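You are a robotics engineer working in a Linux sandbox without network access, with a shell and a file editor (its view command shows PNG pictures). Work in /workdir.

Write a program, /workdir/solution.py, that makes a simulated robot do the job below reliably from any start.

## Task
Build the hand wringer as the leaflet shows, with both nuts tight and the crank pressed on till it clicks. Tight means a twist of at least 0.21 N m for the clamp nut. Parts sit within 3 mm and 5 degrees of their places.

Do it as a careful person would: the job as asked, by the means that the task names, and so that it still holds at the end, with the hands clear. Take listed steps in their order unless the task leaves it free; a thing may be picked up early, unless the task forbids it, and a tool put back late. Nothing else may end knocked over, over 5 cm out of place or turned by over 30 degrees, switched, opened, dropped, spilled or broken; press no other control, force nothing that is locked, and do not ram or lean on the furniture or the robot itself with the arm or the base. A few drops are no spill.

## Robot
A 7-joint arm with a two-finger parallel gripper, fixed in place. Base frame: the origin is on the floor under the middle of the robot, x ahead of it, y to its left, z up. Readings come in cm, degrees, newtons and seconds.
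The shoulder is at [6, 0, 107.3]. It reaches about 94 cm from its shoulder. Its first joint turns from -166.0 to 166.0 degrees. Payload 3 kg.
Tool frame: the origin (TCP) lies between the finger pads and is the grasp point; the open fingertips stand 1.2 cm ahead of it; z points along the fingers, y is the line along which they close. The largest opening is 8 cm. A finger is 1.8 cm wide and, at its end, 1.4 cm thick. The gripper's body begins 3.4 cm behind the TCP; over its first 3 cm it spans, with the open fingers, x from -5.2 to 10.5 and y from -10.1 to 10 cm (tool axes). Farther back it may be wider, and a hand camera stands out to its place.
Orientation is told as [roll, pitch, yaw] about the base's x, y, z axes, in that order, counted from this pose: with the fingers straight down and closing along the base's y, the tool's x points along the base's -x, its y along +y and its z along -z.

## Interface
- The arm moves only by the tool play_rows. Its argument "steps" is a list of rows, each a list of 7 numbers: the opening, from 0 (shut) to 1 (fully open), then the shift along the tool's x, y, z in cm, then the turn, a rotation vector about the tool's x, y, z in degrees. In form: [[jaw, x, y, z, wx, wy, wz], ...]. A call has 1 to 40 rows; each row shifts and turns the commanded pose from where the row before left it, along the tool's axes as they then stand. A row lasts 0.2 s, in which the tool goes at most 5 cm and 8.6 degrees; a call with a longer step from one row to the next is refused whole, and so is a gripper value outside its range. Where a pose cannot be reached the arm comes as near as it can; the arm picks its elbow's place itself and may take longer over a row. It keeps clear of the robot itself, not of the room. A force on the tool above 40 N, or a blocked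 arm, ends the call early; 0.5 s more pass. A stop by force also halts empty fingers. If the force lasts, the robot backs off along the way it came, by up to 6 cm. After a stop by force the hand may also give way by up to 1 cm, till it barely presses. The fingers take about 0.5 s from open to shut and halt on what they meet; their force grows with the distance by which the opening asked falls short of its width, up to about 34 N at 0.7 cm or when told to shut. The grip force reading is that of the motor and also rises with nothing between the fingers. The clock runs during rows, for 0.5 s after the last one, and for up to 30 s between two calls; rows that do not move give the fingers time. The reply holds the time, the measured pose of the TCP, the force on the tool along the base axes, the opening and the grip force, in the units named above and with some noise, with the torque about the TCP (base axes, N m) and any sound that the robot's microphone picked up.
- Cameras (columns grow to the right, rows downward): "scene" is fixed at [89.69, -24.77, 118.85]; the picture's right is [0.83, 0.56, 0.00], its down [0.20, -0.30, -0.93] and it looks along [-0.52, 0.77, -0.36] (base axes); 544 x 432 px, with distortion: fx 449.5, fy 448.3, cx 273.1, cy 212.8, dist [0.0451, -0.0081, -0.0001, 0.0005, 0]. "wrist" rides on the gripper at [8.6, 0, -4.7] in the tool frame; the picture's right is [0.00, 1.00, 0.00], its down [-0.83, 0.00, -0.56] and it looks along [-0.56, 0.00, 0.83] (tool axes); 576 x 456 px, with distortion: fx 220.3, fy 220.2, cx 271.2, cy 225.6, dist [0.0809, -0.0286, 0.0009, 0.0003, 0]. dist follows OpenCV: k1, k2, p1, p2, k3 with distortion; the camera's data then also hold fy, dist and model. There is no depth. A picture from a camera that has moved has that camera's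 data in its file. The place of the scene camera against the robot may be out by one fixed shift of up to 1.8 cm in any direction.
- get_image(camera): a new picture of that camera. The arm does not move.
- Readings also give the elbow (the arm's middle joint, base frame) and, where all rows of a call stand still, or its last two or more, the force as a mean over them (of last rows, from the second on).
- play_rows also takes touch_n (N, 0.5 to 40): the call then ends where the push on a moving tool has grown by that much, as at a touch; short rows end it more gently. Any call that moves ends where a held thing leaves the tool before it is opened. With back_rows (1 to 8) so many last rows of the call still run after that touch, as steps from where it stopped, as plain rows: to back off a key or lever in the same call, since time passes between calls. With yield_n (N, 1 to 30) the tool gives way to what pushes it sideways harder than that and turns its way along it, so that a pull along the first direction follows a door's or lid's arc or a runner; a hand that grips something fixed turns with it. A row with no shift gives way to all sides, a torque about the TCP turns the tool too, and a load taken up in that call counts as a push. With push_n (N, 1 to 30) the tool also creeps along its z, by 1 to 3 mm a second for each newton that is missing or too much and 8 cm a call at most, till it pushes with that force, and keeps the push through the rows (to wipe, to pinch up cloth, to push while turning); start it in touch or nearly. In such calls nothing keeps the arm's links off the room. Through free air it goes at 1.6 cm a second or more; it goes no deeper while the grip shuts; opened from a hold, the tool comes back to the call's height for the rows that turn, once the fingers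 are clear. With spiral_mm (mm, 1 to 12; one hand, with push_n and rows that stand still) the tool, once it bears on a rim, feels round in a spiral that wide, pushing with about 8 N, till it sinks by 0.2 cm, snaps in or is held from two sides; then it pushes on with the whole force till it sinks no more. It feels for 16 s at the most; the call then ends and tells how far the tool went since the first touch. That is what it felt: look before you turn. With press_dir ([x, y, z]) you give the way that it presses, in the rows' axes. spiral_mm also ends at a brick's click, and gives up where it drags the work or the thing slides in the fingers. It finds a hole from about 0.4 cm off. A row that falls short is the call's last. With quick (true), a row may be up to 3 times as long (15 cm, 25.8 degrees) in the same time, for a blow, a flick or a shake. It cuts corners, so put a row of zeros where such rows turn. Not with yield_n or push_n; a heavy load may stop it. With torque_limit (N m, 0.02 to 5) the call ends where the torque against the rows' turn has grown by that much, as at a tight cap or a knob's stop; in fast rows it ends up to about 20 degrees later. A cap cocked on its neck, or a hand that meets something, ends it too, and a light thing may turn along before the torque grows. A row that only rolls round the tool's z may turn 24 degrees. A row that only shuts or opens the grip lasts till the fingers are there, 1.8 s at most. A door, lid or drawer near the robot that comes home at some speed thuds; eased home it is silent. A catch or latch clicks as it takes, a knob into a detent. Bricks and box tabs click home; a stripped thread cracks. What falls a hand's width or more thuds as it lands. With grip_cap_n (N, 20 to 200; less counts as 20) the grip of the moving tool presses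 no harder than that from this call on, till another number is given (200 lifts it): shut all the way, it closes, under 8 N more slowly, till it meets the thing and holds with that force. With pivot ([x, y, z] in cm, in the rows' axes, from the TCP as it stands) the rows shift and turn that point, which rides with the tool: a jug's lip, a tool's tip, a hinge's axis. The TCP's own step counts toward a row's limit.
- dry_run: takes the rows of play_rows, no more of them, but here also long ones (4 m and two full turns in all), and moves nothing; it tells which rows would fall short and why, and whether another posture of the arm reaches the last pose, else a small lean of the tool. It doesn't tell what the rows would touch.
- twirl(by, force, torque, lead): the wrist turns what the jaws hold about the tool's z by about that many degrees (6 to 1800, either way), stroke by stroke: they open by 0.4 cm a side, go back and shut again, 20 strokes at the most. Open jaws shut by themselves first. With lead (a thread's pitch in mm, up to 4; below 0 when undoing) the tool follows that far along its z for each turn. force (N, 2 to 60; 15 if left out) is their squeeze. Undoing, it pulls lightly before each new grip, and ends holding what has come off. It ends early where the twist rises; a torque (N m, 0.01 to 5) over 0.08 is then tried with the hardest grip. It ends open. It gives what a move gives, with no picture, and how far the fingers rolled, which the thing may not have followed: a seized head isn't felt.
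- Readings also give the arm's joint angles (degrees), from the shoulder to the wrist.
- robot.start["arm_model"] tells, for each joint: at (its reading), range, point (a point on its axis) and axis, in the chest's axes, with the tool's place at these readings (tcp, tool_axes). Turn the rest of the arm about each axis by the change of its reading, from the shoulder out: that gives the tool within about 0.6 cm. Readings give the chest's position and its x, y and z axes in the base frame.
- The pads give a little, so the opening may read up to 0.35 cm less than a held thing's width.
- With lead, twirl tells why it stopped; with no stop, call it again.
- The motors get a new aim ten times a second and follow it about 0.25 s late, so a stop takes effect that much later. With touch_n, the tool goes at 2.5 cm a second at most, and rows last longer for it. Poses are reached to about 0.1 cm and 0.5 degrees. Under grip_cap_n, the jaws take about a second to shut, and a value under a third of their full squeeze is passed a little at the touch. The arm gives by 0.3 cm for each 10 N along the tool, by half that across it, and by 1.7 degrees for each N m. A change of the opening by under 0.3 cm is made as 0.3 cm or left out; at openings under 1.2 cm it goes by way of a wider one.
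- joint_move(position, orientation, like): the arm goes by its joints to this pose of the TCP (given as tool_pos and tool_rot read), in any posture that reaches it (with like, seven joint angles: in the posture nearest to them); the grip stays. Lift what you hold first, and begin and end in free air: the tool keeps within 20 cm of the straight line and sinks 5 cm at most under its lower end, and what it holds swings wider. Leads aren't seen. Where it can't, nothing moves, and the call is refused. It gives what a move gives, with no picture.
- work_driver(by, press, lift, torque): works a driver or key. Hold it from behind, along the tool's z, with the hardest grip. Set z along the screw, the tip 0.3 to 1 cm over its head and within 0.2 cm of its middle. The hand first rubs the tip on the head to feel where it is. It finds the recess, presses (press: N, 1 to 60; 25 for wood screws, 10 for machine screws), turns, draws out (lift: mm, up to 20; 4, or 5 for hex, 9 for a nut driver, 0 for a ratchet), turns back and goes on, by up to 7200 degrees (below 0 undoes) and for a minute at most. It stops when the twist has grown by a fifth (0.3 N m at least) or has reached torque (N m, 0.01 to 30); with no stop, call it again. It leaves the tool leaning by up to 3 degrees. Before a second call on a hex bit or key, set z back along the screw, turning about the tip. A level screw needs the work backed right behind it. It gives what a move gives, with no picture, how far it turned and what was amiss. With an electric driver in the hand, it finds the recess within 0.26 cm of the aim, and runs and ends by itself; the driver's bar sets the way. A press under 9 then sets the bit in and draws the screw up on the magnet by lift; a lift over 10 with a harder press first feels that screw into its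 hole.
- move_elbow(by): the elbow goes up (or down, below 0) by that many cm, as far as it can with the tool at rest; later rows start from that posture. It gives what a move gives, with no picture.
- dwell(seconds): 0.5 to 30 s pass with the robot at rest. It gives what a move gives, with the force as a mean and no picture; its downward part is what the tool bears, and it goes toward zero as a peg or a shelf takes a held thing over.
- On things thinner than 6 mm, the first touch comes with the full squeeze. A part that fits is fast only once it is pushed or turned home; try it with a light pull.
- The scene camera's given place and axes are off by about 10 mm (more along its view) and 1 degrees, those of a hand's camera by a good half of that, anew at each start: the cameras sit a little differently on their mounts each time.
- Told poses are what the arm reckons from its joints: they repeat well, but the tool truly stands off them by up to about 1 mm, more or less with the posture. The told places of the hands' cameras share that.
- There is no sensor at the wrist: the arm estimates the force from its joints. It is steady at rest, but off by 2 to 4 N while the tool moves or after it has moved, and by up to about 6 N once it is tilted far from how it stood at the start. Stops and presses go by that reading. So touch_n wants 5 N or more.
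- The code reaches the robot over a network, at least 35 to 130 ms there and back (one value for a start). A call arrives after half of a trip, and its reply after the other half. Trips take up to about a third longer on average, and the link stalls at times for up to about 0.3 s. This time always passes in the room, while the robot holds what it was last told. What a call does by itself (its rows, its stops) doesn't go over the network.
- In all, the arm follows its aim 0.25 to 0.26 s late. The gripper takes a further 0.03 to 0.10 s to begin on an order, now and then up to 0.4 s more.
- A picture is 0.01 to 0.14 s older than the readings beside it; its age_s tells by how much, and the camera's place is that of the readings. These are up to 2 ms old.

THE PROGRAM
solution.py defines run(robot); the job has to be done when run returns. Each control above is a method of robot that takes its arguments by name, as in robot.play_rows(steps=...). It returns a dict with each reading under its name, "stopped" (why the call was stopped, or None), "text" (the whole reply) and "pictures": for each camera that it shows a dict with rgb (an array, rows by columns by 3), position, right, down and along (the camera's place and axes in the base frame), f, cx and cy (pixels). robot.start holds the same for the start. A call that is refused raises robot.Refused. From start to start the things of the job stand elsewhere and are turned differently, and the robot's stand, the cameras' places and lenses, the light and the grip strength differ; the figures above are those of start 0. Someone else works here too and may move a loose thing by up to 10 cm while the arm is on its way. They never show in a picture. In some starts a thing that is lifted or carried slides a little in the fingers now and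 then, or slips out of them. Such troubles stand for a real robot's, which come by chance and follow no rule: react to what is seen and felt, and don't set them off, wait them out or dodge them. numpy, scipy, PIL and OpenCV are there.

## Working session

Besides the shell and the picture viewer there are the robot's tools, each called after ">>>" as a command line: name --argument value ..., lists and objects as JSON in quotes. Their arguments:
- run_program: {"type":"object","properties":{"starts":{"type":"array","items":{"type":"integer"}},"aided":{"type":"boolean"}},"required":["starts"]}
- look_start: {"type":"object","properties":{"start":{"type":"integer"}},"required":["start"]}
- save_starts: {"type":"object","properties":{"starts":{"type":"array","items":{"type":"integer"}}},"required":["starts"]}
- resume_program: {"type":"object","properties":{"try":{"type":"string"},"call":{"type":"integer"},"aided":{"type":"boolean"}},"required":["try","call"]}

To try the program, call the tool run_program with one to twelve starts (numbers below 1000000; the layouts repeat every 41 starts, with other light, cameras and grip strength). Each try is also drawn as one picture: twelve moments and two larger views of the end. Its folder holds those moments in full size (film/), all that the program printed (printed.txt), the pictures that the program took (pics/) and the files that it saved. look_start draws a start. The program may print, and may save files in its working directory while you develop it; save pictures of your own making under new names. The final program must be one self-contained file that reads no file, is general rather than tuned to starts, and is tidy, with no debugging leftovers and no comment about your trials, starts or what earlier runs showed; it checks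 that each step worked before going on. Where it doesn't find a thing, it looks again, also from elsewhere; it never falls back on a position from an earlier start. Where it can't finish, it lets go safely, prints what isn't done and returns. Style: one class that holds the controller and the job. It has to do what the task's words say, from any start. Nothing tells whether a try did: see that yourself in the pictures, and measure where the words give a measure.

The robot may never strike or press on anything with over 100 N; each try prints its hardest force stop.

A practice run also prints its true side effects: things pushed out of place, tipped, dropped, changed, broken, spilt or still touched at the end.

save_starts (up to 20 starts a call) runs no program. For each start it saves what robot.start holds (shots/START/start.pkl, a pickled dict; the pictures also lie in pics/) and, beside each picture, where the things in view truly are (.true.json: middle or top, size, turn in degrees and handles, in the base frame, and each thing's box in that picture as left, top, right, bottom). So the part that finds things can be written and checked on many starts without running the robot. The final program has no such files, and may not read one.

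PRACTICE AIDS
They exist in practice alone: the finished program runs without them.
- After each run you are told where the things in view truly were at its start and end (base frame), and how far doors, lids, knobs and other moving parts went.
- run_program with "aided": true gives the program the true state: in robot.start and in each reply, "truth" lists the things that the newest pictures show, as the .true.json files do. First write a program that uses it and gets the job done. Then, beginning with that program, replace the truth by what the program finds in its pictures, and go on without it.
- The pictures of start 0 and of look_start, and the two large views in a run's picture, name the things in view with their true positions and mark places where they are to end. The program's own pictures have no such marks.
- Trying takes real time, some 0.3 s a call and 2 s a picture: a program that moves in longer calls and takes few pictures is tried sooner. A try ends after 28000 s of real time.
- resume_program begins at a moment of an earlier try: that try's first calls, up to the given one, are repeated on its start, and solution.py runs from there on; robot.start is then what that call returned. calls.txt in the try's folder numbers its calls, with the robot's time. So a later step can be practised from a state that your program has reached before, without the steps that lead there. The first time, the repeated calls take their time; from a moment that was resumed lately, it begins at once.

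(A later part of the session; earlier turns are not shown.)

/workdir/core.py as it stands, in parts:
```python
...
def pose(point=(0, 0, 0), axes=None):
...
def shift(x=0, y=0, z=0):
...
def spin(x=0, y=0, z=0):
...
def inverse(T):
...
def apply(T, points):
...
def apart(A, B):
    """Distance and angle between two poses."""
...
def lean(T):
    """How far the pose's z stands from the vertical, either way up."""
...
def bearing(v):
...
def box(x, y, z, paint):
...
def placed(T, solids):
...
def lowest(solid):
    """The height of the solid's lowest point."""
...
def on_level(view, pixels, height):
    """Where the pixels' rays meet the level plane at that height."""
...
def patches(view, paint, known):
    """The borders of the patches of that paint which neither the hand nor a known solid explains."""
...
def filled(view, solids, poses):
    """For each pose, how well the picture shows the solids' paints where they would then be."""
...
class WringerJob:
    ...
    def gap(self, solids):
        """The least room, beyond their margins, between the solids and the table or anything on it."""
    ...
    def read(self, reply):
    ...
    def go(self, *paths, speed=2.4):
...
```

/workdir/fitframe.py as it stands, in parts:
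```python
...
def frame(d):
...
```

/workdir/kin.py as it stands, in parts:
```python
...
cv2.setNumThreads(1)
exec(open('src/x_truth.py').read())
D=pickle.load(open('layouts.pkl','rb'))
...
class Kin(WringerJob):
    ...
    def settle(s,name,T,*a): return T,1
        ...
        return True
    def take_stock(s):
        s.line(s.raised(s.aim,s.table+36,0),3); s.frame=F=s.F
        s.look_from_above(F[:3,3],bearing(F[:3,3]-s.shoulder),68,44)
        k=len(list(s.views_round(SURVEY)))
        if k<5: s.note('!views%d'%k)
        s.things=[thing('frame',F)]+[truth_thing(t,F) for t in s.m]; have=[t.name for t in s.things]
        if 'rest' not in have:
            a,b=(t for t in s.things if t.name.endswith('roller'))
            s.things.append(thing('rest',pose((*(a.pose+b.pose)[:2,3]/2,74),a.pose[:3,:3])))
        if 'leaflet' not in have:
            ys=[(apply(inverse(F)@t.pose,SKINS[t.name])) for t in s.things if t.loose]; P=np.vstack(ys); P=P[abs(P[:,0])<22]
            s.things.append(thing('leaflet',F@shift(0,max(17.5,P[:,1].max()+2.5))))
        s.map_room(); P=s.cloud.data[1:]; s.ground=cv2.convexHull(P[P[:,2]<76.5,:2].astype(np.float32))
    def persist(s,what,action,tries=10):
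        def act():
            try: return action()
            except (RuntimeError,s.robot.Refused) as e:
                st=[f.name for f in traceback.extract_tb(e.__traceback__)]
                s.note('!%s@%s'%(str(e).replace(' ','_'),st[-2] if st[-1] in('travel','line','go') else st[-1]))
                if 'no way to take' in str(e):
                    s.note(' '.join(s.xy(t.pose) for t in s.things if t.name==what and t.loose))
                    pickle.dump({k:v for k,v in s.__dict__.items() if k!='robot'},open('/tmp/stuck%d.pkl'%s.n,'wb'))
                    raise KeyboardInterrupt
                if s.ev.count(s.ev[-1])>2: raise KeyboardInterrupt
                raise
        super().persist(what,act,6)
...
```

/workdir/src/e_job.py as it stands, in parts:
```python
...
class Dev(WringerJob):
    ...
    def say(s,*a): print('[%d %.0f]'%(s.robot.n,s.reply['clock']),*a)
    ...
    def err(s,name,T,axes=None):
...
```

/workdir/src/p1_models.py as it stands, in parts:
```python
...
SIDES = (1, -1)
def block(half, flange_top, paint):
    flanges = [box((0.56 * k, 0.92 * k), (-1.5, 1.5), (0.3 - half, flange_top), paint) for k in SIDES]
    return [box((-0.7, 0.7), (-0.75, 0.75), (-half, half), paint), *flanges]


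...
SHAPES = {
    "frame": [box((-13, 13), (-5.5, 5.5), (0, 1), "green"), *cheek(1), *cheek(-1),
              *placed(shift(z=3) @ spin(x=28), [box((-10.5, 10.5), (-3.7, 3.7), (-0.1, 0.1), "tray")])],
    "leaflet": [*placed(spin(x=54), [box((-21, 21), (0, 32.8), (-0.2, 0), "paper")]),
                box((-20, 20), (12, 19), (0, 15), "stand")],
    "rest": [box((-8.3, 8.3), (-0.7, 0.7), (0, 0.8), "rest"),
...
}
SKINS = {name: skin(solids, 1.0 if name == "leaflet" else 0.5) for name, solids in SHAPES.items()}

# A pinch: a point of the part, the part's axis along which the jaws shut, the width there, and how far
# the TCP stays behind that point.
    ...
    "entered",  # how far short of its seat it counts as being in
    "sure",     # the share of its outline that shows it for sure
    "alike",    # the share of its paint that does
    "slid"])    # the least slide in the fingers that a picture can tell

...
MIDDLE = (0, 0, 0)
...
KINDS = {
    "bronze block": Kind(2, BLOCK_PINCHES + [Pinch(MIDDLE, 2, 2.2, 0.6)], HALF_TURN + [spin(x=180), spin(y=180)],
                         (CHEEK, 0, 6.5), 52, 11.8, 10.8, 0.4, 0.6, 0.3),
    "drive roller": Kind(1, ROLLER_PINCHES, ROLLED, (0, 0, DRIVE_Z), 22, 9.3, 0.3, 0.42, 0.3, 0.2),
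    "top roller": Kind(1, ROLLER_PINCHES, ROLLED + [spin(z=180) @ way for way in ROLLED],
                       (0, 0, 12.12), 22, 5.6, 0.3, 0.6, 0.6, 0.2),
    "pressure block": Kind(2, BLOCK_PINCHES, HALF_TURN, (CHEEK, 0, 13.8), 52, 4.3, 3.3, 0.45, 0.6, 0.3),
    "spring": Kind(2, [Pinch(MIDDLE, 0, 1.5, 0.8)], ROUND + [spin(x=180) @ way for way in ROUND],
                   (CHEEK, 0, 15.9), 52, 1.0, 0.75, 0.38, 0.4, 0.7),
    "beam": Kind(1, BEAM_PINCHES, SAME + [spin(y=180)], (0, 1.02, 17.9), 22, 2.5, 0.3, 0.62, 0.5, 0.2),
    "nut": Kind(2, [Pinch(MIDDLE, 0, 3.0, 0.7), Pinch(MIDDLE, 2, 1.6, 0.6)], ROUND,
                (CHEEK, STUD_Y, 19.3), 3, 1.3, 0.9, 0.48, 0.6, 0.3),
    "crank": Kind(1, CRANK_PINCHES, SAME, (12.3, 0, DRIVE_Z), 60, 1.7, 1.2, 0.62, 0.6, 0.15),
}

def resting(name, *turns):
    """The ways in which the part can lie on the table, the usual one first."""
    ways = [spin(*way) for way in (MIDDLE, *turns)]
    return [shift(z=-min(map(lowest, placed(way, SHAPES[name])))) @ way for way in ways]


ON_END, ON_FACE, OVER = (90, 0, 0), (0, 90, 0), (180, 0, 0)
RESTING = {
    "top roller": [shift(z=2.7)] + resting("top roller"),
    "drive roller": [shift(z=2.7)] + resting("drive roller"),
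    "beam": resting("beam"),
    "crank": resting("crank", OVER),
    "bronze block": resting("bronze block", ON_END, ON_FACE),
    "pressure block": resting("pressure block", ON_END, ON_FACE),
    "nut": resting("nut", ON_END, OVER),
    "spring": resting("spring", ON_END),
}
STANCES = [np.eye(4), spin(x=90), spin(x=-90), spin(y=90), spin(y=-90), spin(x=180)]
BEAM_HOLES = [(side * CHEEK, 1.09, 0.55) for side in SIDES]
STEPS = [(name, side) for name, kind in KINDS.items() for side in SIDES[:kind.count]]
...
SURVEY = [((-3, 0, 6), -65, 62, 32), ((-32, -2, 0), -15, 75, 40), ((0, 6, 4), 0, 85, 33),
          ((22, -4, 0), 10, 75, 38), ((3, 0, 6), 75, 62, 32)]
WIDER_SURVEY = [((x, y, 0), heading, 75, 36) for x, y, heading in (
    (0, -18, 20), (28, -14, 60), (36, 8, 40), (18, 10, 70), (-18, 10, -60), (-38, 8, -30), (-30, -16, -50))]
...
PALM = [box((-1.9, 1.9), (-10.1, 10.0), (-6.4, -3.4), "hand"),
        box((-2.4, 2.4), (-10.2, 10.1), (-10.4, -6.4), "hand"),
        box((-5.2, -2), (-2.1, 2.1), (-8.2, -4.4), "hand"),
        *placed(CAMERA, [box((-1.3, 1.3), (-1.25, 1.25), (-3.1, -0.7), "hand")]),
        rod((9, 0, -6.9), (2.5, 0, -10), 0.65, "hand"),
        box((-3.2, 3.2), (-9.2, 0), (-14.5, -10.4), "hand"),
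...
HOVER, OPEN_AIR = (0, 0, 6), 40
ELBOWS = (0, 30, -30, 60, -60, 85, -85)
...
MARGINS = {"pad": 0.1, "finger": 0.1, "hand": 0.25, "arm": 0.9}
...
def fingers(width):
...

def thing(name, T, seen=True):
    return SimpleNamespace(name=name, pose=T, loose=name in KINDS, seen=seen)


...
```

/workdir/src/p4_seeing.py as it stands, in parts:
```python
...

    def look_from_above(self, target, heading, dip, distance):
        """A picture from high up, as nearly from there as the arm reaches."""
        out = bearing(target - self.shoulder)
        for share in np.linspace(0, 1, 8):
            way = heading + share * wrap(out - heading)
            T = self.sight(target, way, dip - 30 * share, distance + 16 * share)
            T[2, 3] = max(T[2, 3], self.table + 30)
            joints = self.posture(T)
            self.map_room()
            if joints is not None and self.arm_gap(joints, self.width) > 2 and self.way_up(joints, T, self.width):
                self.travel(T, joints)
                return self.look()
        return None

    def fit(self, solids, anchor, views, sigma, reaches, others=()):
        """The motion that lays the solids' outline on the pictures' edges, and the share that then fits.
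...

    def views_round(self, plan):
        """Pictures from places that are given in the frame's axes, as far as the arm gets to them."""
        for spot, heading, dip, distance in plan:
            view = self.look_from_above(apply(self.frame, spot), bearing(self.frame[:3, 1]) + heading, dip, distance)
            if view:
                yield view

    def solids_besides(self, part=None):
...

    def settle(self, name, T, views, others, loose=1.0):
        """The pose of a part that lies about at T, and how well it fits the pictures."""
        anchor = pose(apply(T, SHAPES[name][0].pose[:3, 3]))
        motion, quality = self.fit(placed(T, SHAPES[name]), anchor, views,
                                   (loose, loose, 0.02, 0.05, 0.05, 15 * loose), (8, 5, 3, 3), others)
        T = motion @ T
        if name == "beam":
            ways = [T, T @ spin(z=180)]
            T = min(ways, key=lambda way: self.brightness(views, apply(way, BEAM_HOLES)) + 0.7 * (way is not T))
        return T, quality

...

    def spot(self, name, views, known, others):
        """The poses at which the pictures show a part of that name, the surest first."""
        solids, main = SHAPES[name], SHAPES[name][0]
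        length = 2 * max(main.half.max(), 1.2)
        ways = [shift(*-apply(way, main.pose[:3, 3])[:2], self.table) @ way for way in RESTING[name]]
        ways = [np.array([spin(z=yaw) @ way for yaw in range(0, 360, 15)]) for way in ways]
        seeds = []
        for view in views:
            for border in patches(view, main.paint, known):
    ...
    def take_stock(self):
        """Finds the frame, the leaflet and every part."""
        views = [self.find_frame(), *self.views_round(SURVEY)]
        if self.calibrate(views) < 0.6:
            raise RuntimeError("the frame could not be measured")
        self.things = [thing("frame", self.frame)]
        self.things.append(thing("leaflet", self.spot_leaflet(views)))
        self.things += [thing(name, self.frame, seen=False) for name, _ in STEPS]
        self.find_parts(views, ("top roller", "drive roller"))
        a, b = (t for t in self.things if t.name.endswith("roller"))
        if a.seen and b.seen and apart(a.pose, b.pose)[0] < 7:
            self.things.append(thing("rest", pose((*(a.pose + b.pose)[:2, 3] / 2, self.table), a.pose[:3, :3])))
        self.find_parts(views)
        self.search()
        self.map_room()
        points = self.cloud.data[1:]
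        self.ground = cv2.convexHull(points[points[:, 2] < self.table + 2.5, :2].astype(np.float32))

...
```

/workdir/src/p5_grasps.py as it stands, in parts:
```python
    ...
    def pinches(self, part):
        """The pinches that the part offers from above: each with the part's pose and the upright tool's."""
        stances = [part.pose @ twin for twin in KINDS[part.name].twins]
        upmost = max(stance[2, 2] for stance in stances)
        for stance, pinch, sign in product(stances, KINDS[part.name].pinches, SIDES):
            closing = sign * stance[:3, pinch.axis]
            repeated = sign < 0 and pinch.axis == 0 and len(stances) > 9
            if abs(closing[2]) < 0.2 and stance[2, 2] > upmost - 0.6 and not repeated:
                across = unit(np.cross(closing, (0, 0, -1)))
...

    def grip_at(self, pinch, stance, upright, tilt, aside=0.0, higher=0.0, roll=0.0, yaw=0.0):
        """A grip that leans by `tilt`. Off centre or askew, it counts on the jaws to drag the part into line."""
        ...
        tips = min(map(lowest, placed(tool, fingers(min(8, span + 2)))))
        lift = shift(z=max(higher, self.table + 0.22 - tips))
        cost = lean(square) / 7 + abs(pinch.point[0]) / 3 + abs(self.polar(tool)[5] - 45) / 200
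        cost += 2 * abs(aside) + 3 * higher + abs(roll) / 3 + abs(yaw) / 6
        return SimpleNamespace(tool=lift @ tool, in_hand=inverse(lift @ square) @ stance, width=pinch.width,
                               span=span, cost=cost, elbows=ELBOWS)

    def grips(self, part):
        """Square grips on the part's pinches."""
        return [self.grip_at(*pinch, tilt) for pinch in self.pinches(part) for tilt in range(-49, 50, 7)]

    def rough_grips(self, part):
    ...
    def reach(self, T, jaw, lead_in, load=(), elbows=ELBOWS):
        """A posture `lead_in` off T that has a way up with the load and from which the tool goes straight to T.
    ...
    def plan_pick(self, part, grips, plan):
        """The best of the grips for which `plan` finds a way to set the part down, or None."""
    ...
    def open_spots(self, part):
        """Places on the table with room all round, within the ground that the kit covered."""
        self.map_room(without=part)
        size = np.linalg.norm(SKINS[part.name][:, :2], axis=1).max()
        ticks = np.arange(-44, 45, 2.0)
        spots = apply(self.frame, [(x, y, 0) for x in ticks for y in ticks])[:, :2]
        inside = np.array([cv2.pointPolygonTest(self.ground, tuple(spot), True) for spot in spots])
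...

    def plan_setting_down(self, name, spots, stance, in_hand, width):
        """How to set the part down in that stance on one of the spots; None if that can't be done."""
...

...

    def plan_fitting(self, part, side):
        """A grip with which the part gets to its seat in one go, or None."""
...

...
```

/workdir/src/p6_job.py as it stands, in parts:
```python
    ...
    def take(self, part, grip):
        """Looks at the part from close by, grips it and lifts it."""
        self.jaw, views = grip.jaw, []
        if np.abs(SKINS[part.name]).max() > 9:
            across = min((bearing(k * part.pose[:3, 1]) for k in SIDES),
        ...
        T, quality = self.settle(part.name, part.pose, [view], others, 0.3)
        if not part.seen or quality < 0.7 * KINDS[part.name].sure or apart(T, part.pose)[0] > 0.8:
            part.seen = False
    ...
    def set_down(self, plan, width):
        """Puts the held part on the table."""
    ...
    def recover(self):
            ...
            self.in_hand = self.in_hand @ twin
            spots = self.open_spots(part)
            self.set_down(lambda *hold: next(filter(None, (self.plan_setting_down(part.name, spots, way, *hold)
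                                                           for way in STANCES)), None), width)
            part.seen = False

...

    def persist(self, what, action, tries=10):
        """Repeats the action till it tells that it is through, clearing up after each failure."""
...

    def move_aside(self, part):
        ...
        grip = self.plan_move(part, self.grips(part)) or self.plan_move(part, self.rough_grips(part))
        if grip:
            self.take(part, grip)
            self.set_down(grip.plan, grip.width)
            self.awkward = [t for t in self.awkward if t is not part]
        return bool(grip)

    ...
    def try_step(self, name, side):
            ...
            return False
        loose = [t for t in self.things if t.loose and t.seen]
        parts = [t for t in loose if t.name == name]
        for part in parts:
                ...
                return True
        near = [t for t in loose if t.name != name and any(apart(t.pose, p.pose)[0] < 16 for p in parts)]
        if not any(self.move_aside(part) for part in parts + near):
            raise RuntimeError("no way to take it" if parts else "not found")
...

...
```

```bash
cd /workdir && cp -r src src_old6 && python3 - <<'EOF'
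p='src/p1_models.py'; s=open(p).read()
s=s.replace('''    flanges = [box((0.56 * k, 0.92 * k), (-1.5, 1.5), (0.3 - half, flange_top), paint) for k in SIDES]
    return [box((-0.7, 0.7), (-0.75, 0.75), (-half, half), paint), *flanges]''','''    flanges = [box((0.56 * k, 0.92 * k), (-1.5, 1.5), (0.3 - half, flange_top), paint) for k in SIDES]
    return [box((-0.57, 0.57), (-0.75, 0.75), (-half, half), paint), *flanges]''')
s=s.replace('''    "sure",     # the share of its outline that shows it for sure
    "alike",    # the share of its paint that does
''','''    "sure",     # the share of its outline that has to fit from afar
    "close",    # the same from close by
    "alike",    # the share of its paint that has to show
''')
for a,b in (("10.8, 0.4, 0.6, 0.3)","10.8, 0.4, 0.65, 0.6, 0.3)"),("0.3, 0.42, 0.3, 0.2)","0.3, 0.42, 0.3, 0.3, 0.2)"),("5.6, 0.3, 0.6, 0.6, 0.2)","5.6, 0.3, 0.6, 0.6, 0.6, 0.2)"),
  ("3.3, 0.45, 0.6, 0.3)","3.3, 0.45, 0.68, 0.6, 0.3)"),("0.75, 0.38, 0.4, 0.7)","0.75, 0.38, 0.35, 0.4, 0.7)"),("0.3, 0.62, 0.5, 0.2)","0.3, 0.62, 0.5, 0.5, 0.2)"),("0.9, 0.48, 0.6, 0.3)","0.9, 0.48, 0.42, 0.6, 0.3)"),("1.2, 0.62, 0.6, 0.15)","1.2, 0.62, 0.6, 0.6, 0.15)")):
    assert a in s,a; s=s.replace(a,b)
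a=s.index('def resting('); b=s.index('BEAM_HOLES')
s=s[:a]+'''def resting(name, *turns):
    """The ways in which the part can lie on the table, the most upright first."""
    ways = [spin(*way) for way in (MIDDLE, *turns)]
    return [shift(z=-min(map(lowest, placed(way, SHAPES[name])))) @ way for way in ways]


ASLANT, ON_END, ON_FACE, OVER = (0, 39, 0), (90, 0, 0), (0, 90, 0), (180, 0, 0)
RESTING = {
    "top roller": [shift(z=2.7)] + resting("top roller"),
    "drive roller": [shift(z=2.7)] + resting("drive roller"),
    "beam": resting("beam", ON_END),
    "crank": resting("crank", OVER),
    "bronze block": resting("bronze block", ASLANT, ON_END, ON_FACE),
    "pressure block": resting("pressure block", ASLANT, ON_END, ON_FACE, (140, 0, 0)),
    "nut": resting("nut", (43, 0, 0), ON_END, OVER),
    "spring": resting("spring", ON_END),
}
'''+s[b:]
s=s.replace("return SimpleNamespace(name=name, pose=T, loose=name in KINDS, seen=seen)","return SimpleNamespace(name=name, pose=T, loose=name in KINDS, seen=seen, moves=0)")
open(p,'w').write(s)

p='src/p4_seeing.py'; s=open(p).read()
s=s.replace('''    def look_from_above(self, target, heading, dip, distance):
        """A picture from high up, as nearly from there as the arm reaches."""''','''    def look_from_above(self, target, heading, dip, distance, low=30):
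        """A picture from as near there as the arm reaches, with the tool at least `low` over the table."""''')
s=s.replace("max(T[2, 3], self.table + 30)","max(T[2, 3], self.table + low)")
s=s.replace("    def views_round(self, plan):","    def views_round(self, plan, low=30):")
s=s.replace("""            view = self.look_from_above(apply(self.frame, spot), bearing(self.frame[:3, 1]) + heading, dip, distance)
""","""            way = bearing(self.frame[:3, 1]) + heading
            view = self.look_from_above(apply(self.frame, spot), way, dip, distance, low)
""")
s=s.replace('''    def settle(self, name, T, views, others, loose=1.0):
        """The pose of a part that lies about at T, and how well it fits the pictures."""
        anchor = pose(apply(T, SHAPES[name][0].pose[:3, 3]))
        motion, quality = self.fit(placed(T, SHAPES[name]), anchor, views,
                                   (loose, loose, 0.02, 0.05, 0.05, 15 * loose), (8, 5, 3, 3), others)
''','''    def settle(self, name, T, views, others, loose=1.0, level=True):
        """The pose of a part that lies about at T, and how well it fits the pictures."""
        anchor = pose(apply(T, SHAPES[name][0].pose[:3, 3]))
        sigma = (loose, loose, *((0.02, 0.05, 0.05) if level else (0.5, 12, 12)), 15 * loose)
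        motion, quality = self.fit(placed(T, SHAPES[name]), anchor, views, sigma, (8, 5, 3, 3), others)
''')
a=s.index('    def spot(self, name'); b=s.index('    def take_stock(')
s=s[:a]+'''    def turned_ways(self, name, ways):
        """For each way of lying, its poses all round with the part's main solid over the origin."""
        middle = SHAPES[name][0].pose[:3, 3]
        ways = [shift(*-apply(way, middle)[:2], self.table) @ way for way in ways]
        return [np.array([spin(z=yaw) @ way for yaw in range(0, 360, 15)]) for way in ways]

    def match(self, name, seed, ways, span, views, others):
        """Poses of the part within `span` of the seed, each with how well it fits; the best first."""
        ticks, fits = np.linspace(-span, span, 5), []
        for way in self.turned_ways(name, ways):
            poses = np.array([seed @ shift(x, y) @ way for x in ticks for y in ticks])
            scores = sum(filled(view, SHAPES[name], poses.reshape(-1, 4, 4)) for view in views).reshape(25, -1)
            best = scores.max(0).argmax()
            for k in (best, (best + (12 if SIZES[name] > 9 else 6)) % 24):
                fits.append(self.settle(name, poses[scores[:, k].argmax(), k], views, others))
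        return sorted(fits, key=lambda fit: -fit[1])

    def spot(self, name, views, ways, anywhere=False):
        """The poses at which the pictures show a part of that name, the surest first."""
        main, others = SHAPES[name][0], self.solids_besides()
        known = [s for s in others if not anywhere or s.paint not in ("green", "rest", "tray")]
        length, poses = 2 * max(main.half.max(), 1.2), np.vstack(self.turned_ways(name, ways))
        seeds = []
        for view in views:
            for border in patches(view, main.paint, known):
                rim = on_level(view, border, poses[0, 2, 3])
                middle, sides, yaw = cv2.minAreaRect(rim[:, :2].astype(np.float32))
                if 0.5 * length < max(sides) < 1.3 * length + 3 and np.linalg.norm(middle - self.frame[:2, 3]) < 70:
                    seed = shift(*middle) @ spin(z=yaw)
                    shares = sorted(filled(other, SHAPES[name], seed @ poses).max() for other in views)
                    seeds.append((np.mean(shares[-3:]), seed))
        found, tried = [], []
        for share, seed in sorted(seeds, key=lambda item: -item[0]):
            if share > 0.3 and len(tried) < 6 and all(apart(seed, other)[0] > 0.6 * length for other in tried):
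                tried.append(seed)
                found.append(self.match(name, seed, ways, max(0.3, length / 16), views, others)[0])
        found.sort(key=lambda fit: -fit[1])
        return [fit for i, fit in enumerate(found) if all(apart(fit[0], T)[0] > 0.6 * length for T, _ in found[:i])]

    def find_parts(self, views, names):
        """Finds in the pictures the parts that stand as they were laid out."""
        for name in names:
            missing = [t for t in self.things if t.name == name and not t.seen]
            for part, (T, quality) in zip(missing, self.spot(name, views, RESTING[name][:1]) if missing else ()):
                part.pose, part.seen = T, quality > KINDS[name].sure

    def inspect(self, part, T):
        """Looks at a place from close by and from several sides, to see whether and how the part lies there."""
        name, others = part.name, self.solids_besides()
        middle = apply(T, SHAPES[name][0].pose[:3, 3])
        plan = [(apply(inverse(self.frame), middle), heading, 58, 16 + SIZES[name]) for heading in (0, 70, -70)]
        views = list(self.views_round(plan, low=11))
        if len(views) > 1:
            ways = [shift(z=z) @ way for z in (0, 1) for way in RESTING[name]]
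            fits = self.match(name, shift(*middle[:2]), ways, 0.6, views, others)
            tilted = max((self.settle(name, T, views, others, level=False) for T, _ in fits[:3]), key=lambda fit: fit[1])
            T, quality = tilted if tilted[1] > fits[0][1] + 0.12 else fits[0]
            if quality > 0.9 * KINDS[name].close:
                part.pose, part.seen = T, True

    def search(self):
        """Looks for lost parts: over their last places, then all round."""
        lost = [t for t in self.things if not t.seen]
        spots = [apply(inverse(self.frame), (*t.pose[:2, 3], self.table)) for t in lost[:2]]
        plan = [(spot, heading, 72, 30) for spot in spots for heading in (-35, 45)] + SURVEY + WIDER_SURVEY
        views, tried = [], []
        for view in self.views_round(plan if lost else []):
            views.append(view)
            for part in [t for t in lost if not t.seen and len(views) > 1]:
                for T, quality in self.spot(part.name, views[-4:], RESTING[part.name], len(views) > 3):
                    new = all(name != part.name or apart(T, other)[0] > 1.5 for name, other in tried)
                    if new and not part.seen and quality > 0.6 * KINDS[part.name].sure:
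                        tried.append((part.name, T))
                        self.inspect(part, T)
            if all(t.seen for t in lost):
                break

'''+s[b:]
s=s.replace("        self.find_parts(views)\n","        self.find_parts(views, RESTING)\n")
open(p,'w').write(s)
p='src/p1_models.py'; s=open(p).read()
s=s.replace('''for name, solids in SHAPES.items()}
''','''for name, solids in SHAPES.items()}
SIZES = {name: np.linalg.norm(points[:, :2], axis=1).max() for name, points in SKINS.items()}
''',1)
open(p,'w').write(s)

p='src/p5_grasps.py'; s=open(p).read()
s=s.replace("abs(closing[2]) < 0.2 and","abs(closing[2]) < 0.45 and")
s=s.replace("""        lift = shift(z=max(higher, self.table + 0.22 - tips))
""","""        lift = max(higher, self.table + 0.22 - tips)
""").replace("""        return SimpleNamespace(tool=lift @ tool, in_hand=inverse(lift @ square) @ stance, width=pinch.width,
                               span=span, cost=cost, elbows=ELBOWS)""","""        return SimpleNamespace(tool=shift(z=lift) @ tool, in_hand=inverse(shift(z=lift) @ square) @ stance,
                               width=pinch.width, span=span, lift=lift, cost=cost, elbows=ELBOWS)""")
s=s.replace("""        return [self.grip_at(*pinch, tilt) for pinch in self.pinches(part) for tilt in range(-49, 50, 7)]
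""","""        grips = (self.grip_at(*pinch, tilt) for pinch in self.pinches(part) for tilt in range(-49, 50, 7))
        return [grip for grip in grips if grip.lift < 0.7]
""")
s=s.replace("        size = np.linalg.norm(SKINS[part.name][:, :2], axis=1).max()\n        ticks = np.arange(-44, 45, 2.0)\n","        size, ticks = SIZES[part.name], np.arange(-44, 45, 2.0)\n")
a=s.index('    def plan_setting_down('); b=s.index('    def plan_fitting(')
s=s[:a]+'''    def table_release(self, name, stance, in_hand, width):
        """The tool's pose over the origin from which the part drops into the stance, and how far short it is.

        Where the hand would meet the table, it lets go a little higher, or before the turn is complete."""
        for short in (0, 7, -7, 13, -13):
            tool = stance @ inverse(in_hand) @ spin(y=short) @ in_hand
            tool = pose((0, 0, 0), tool[:3, :3]) @ inverse(in_hand)
            rest = self.table - min(map(lowest, placed(tool @ in_hand, SHAPES[name])))
            clear = self.table + 0.03 - min(lowest(s) - MARGINS[s.paint] for s in placed(tool, PALM + fingers(width + 1)))
            if tool[2, 2] < -np.cos(np.radians(54)) and clear < rest + 0.5:
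                return shift(z=max(rest, clear)) @ tool, abs(short) / 7 + 4 * max(0, clear - rest)
        return None, None

    def plan_setting_down(self, name, spots, stance, in_hand, width):
        """How to set the part down in that stance on one of the spots; None if that can't be done."""
        tool, cost = self.table_release(name, stance, in_hand, width)
        yaws = (0, 180, 30, -30, 210, 150, 60, -60, 90, -90) if cost is not None else ()
        for (rank, spot), yaw in product(enumerate(spots), yaws):
            place = shift(*spot) @ spin(z=bearing(self.frame[:3, 0]) + yaw)
            goal, release = place @ pose(axes=stance[:3, :3]), place @ tool
            goal[2, 3] = self.table - min(map(lowest, placed(goal, SHAPES[name])))
            free = self.gap(placed(shift(z=1) @ goal, SHAPES[name])) > 0.9
            reached = free and self.reach(release, width + 1, HOVER, placed(in_hand, SHAPES[name]), ELBOWS[:3])
            if reached and reached[1] < 3.2:
                return SimpleNamespace(goal=goal, release=release, before=shift(*HOVER) @ release, joints=reached[0],
                                       cost=cost + reached[1] + rank + lean(release) / 20, in_hand=in_hand)
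        return None

    def ways_down(self, part):
        """Plans for setting the part down on an open spot, those that leave it most upright first."""
        spots = self.open_spots(part)
        stances = [stance for way in RESTING[part.name] for stance in (way, inverse(way))]
        stances = {(stance[:3, :3].round(2) + 0).tobytes(): stance for stance in stances}
        return [partial(self.plan_setting_down, part.name, spots, stance) for stance in stances.values()]

    def plan_move(self, part, grips):
        """A grip with which the part gets to an open spot, as upright as it can be made in one go."""
        return next(filter(None, (self.plan_pick(part, grips, plan) for plan in self.ways_down(part))), None)

'''+s[b:]
open(p,'w').write(s)

p='src/p6_job.py'; s=open(p).read()
s=s.replace("if np.abs(SKINS[part.name]).max() > 9:","if SIZES[part.name] > 9:")
s=s.replace("quality < 0.7 * KINDS[part.name].sure or","quality < KINDS[part.name].close or")
s=s.replace('''            spots = self.open_spots(part)
            self.set_down(lambda *hold: next(filter(None, (self.plan_setting_down(part.name, spots, way, *hold)
                                                           for way in STANCES)), None), width)
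''','''            plans = self.ways_down(part)
            self.set_down(lambda *hold: next(filter(None, (plan(*hold) for plan in plans)), None), width)
''')
s=s.replace("def persist(self, what, action, tries=10):","def persist(self, what, action, tries=16):")
s=s.replace('''        if grip:
            self.take(part, grip)
            self.set_down(grip.plan, grip.width)
''','''        if grip:
            part.moves += 1
            self.take(part, grip)
            self.set_down(grip.plan, grip.width)
''')
s=s.replace('''        loose = [t for t in self.things if t.loose and t.seen]
''','''        loose = sorted((t for t in self.things if t.loose and t.seen), key=lambda t: t.moves)
''')
s=s.replace("        near = [t for t in loose if t.name != name and any(apart(t.pose, p.pose)[0] < 16 for p in parts)]\n","""        near = [t for t in loose if t.name != name and not t.moves and any(apart(t.pose, p.pose)[0] < 14 for p in parts)]
""")
open(p,'w').write(s)
p='src/x_truth.py'; s=open(p).read()
s=s.replace("seen=True)","seen=True,moves=0)"); open(p,'w').write(s)
p='src/e_job.py'; s=open(p).read()
s=s.replace("def persist(s,what,action,tries=10):","def persist(s,what,action,tries=16):")
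s=s.replace("    def take_stock(s):","""    def inspect(s,part,T):
        s.say('inspect',part.name,apply(inverse(s.frame),T[:3,3]).round(1),'tilt %.0f'%np.degrees(np.arccos(T[2,2])))
        super().inspect(part,T)
        s.say('   ->',part.seen,apply(inverse(s.frame),part.pose[:3,3]).round(2),'tilt %.0f'%np.degrees(np.arccos(np.clip(part.pose[2,2],-1,1))),'truth-est',s.err(part.name,part.pose))
    def match(s,name,seed,ways,span,views,others):
        f=super().match(name,seed,ways,span,views,others)
        if span==.6: s.say('   match',' '.join('%.0f/%.1f:%.2f'%(np.degrees(np.arccos(np.clip(T[2,2],-1,1))),T[2,3]-74,q) for T,q in f[:6]))
        return f
    def take_stock(s):""")
open(p,'w').write(s)
EOF
./mk.sh x_lib.py x_truth.py e_job.py; cat > fliptest.py <<'EOF'
from kin import *
def do(a):
    n,name,k,yaw=a
    j=Kin(n); j.take_stock(); t0=time.process_time()
    part=next(t for t in j.things if t.name==name); spot=j.open_spots(part)[0]
    part.pose=shift(*spot,j.table)@spin(z=yaw)@RESTING[name][k]
    seq=[]
    for _ in range(6):
        seq.append('%.0f'%np.degrees(np.arccos(np.clip(part.pose[2,2],-1,1))))
        g=j.plan_fitting(part,1)
        if g: seq.append('fit l%.0f/%.0f'%(lean(g.tool),lean(g.put.release))); break
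        g=j.plan_move(part,j.grips(part))
        if not g: seq.append('STUCK'); break
        seq.append('(l%.0f/%.0f c%.1f)'%(lean(g.tool),lean(g.put.release),g.put.cost)); part.pose=g.put.goal
    return '%d %s way%d yaw%d: %s  %.0fs'%(n,name,k,yaw,' '.join(seq),time.process_time()-t0)
if __name__=='__main__':
    from multiprocessing import Pool
    A=[(n,name,k,yaw) for name in RESTING for k in range(1,len(RESTING[name])) for n,yaw in((3,20),(14,130))]
    with Pool(2) as p:
        for r in p.imap(do,A): print(r,flush=True)
EOF
time timeout 550 python3 fliptest.py
```

```text
3 top roller way1 yaw20: 0 fit l0/0  0s
14 top roller way1 yaw130: 0 fit l0/0  0s
3 drive roller way1 yaw20: 0 fit l0/0  0s
14 drive roller way1 yaw130: 0 fit l0/0  0s
3 beam way1 yaw20: 90 STUCK  0s
14 beam way1 yaw130: 90 STUCK  0s
3 crank way1 yaw20: 180 fit l0/0  0s
14 crank way1 yaw130: 180 (l0/0 c1.5) 180 fit l0/0  3s
3 bronze block way1 yaw20: 39 (l0/39 c2.0) 0 fit l0/0  1s
14 bronze block way1 yaw130: 39 (l0/32 c5.7) 0 fit l0/0  1s
3 bronze block way2 yaw20: 90 fit l42/48  1s
14 bronze block way2 yaw130: 90 fit l42/48  2s
3 bronze block way3 yaw20: 90 (l28/49 c5.6) 0 fit l0/0  2s
14 bronze block way3 yaw130: 90 (l49/34 c7.2) 0 fit l0/0  3s
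3 pressure block way1 yaw20: 39 (l7/32 c2.3) 0 fit l0/0  1s
14 pressure block way1 yaw130: 39 (l0/32 c5.5) 0 fit l0/0  1s
3 pressure block way2 yaw20: 90 (l0/0 c0.3) 90 fit l42/48  3s
14 pressure block way2 yaw130: 90 (l0/0 c0.0) 90 fit l42/48  5s
3 pressure block way3 yaw20: 90 (l14/37 c2.9) 39 (l0/39 c4.2) 0 fit l0/0  3s
14 pressure block way3 yaw130: 90 (l49/28 c4.9) 0 fit l0/0  3s
3 pressure block way4 yaw20: 140 (l0/50 c3.8) 90 (l28/49 c6.1) 0 fit l0/0  5s
14 pressure block way4 yaw130: 140 (l0/37 c7.0) 90 fit l42/48  4s
3 nut way1 yaw20: 43 fit l43/0  1s
14 nut way1 yaw130: 43 (l0/30 c4.8) 0 fit l0/0  2s
3 nut way2 yaw20: 90 (l28/49 c6.2) 0 fit l0/0  5s
14 nut way2 yaw130: 90 (l28/49 c6.2) 0 fit l0/0  4s
3 nut way3 yaw20: 180 (l42/35 c5.7) 90 (l31/49 c5.7) 0 fit l0/0  31s
14 nut way3 yaw130: 180 (l42/35 c5.7) 90 (l28/49 c6.2) 0 fit l0/0  29s
3 spring way1 yaw20: 90 (l28/49 c6.1) 0 fit l0/0  1s
14 spring way1 yaw130: 90 (l28/49 c5.4) 0 fit l0/0  1s
real	1m1.751s
user	2m0.745s
sys	0m0.158s
```

```bash
cd /workdir && ls && cat mk.sh && wc -l src/*.py
```

```text
__pycache__
armfit.py
base.py
core.py
crankchk.py
ex1.py
fitframe.py
fitparts.py
fitparts2.py
fitparts3.py
fliptest.py
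frame3.pkl
gonetest.py
holdtest.py
iktest.py
kin.py
layouts.pkl
layouts.py
leaf.py
mk.sh
ov.py
picktest.py
pics
plandbg.py
plantest.py
qstats.py
runs
shots
show.py
solution.py
spottest.py
src
src_old1
src_old2
src_old3
src_old4
src_old5
src_old6
start0
stats.py
stuck.py
sv.py
tonestats.py
vis.py
why.py
why2.py
why3.py
#!/bin/bash
cd /workdir/src; cat p*.py dev.py "$@" > ../solution.py; cat p*.py > ../core.py; python3 -m py_compile ../solution.py
    21 src/dev.py
    21 src/e_1.py
    31 src/e_10.py
    19 src/e_11.py
    14 src/e_12.py
    17 src/e_13.py
    24 src/e_2.py
    50 src/e_3.py
     7 src/e_4.py
    30 src/e_5.py
    22 src/e_6.py
    36 src/e_7.py
    14 src/e_8.py
    21 src/e_9.py
    75 src/e_job.py
     8 src/e_survey.py
   197 src/p0_geometry.py
   163 src/p1_models.py
   197 src/p2_pictures.py
   244 src/p3_arm.py
   290 src/p4_seeing.py
   191 src/p5_grasps.py
   292 src/p6_job.py
    11 src/x_lib.py
     9 src/x_s3.py
    13 src/x_truth.py
  2017 total
```

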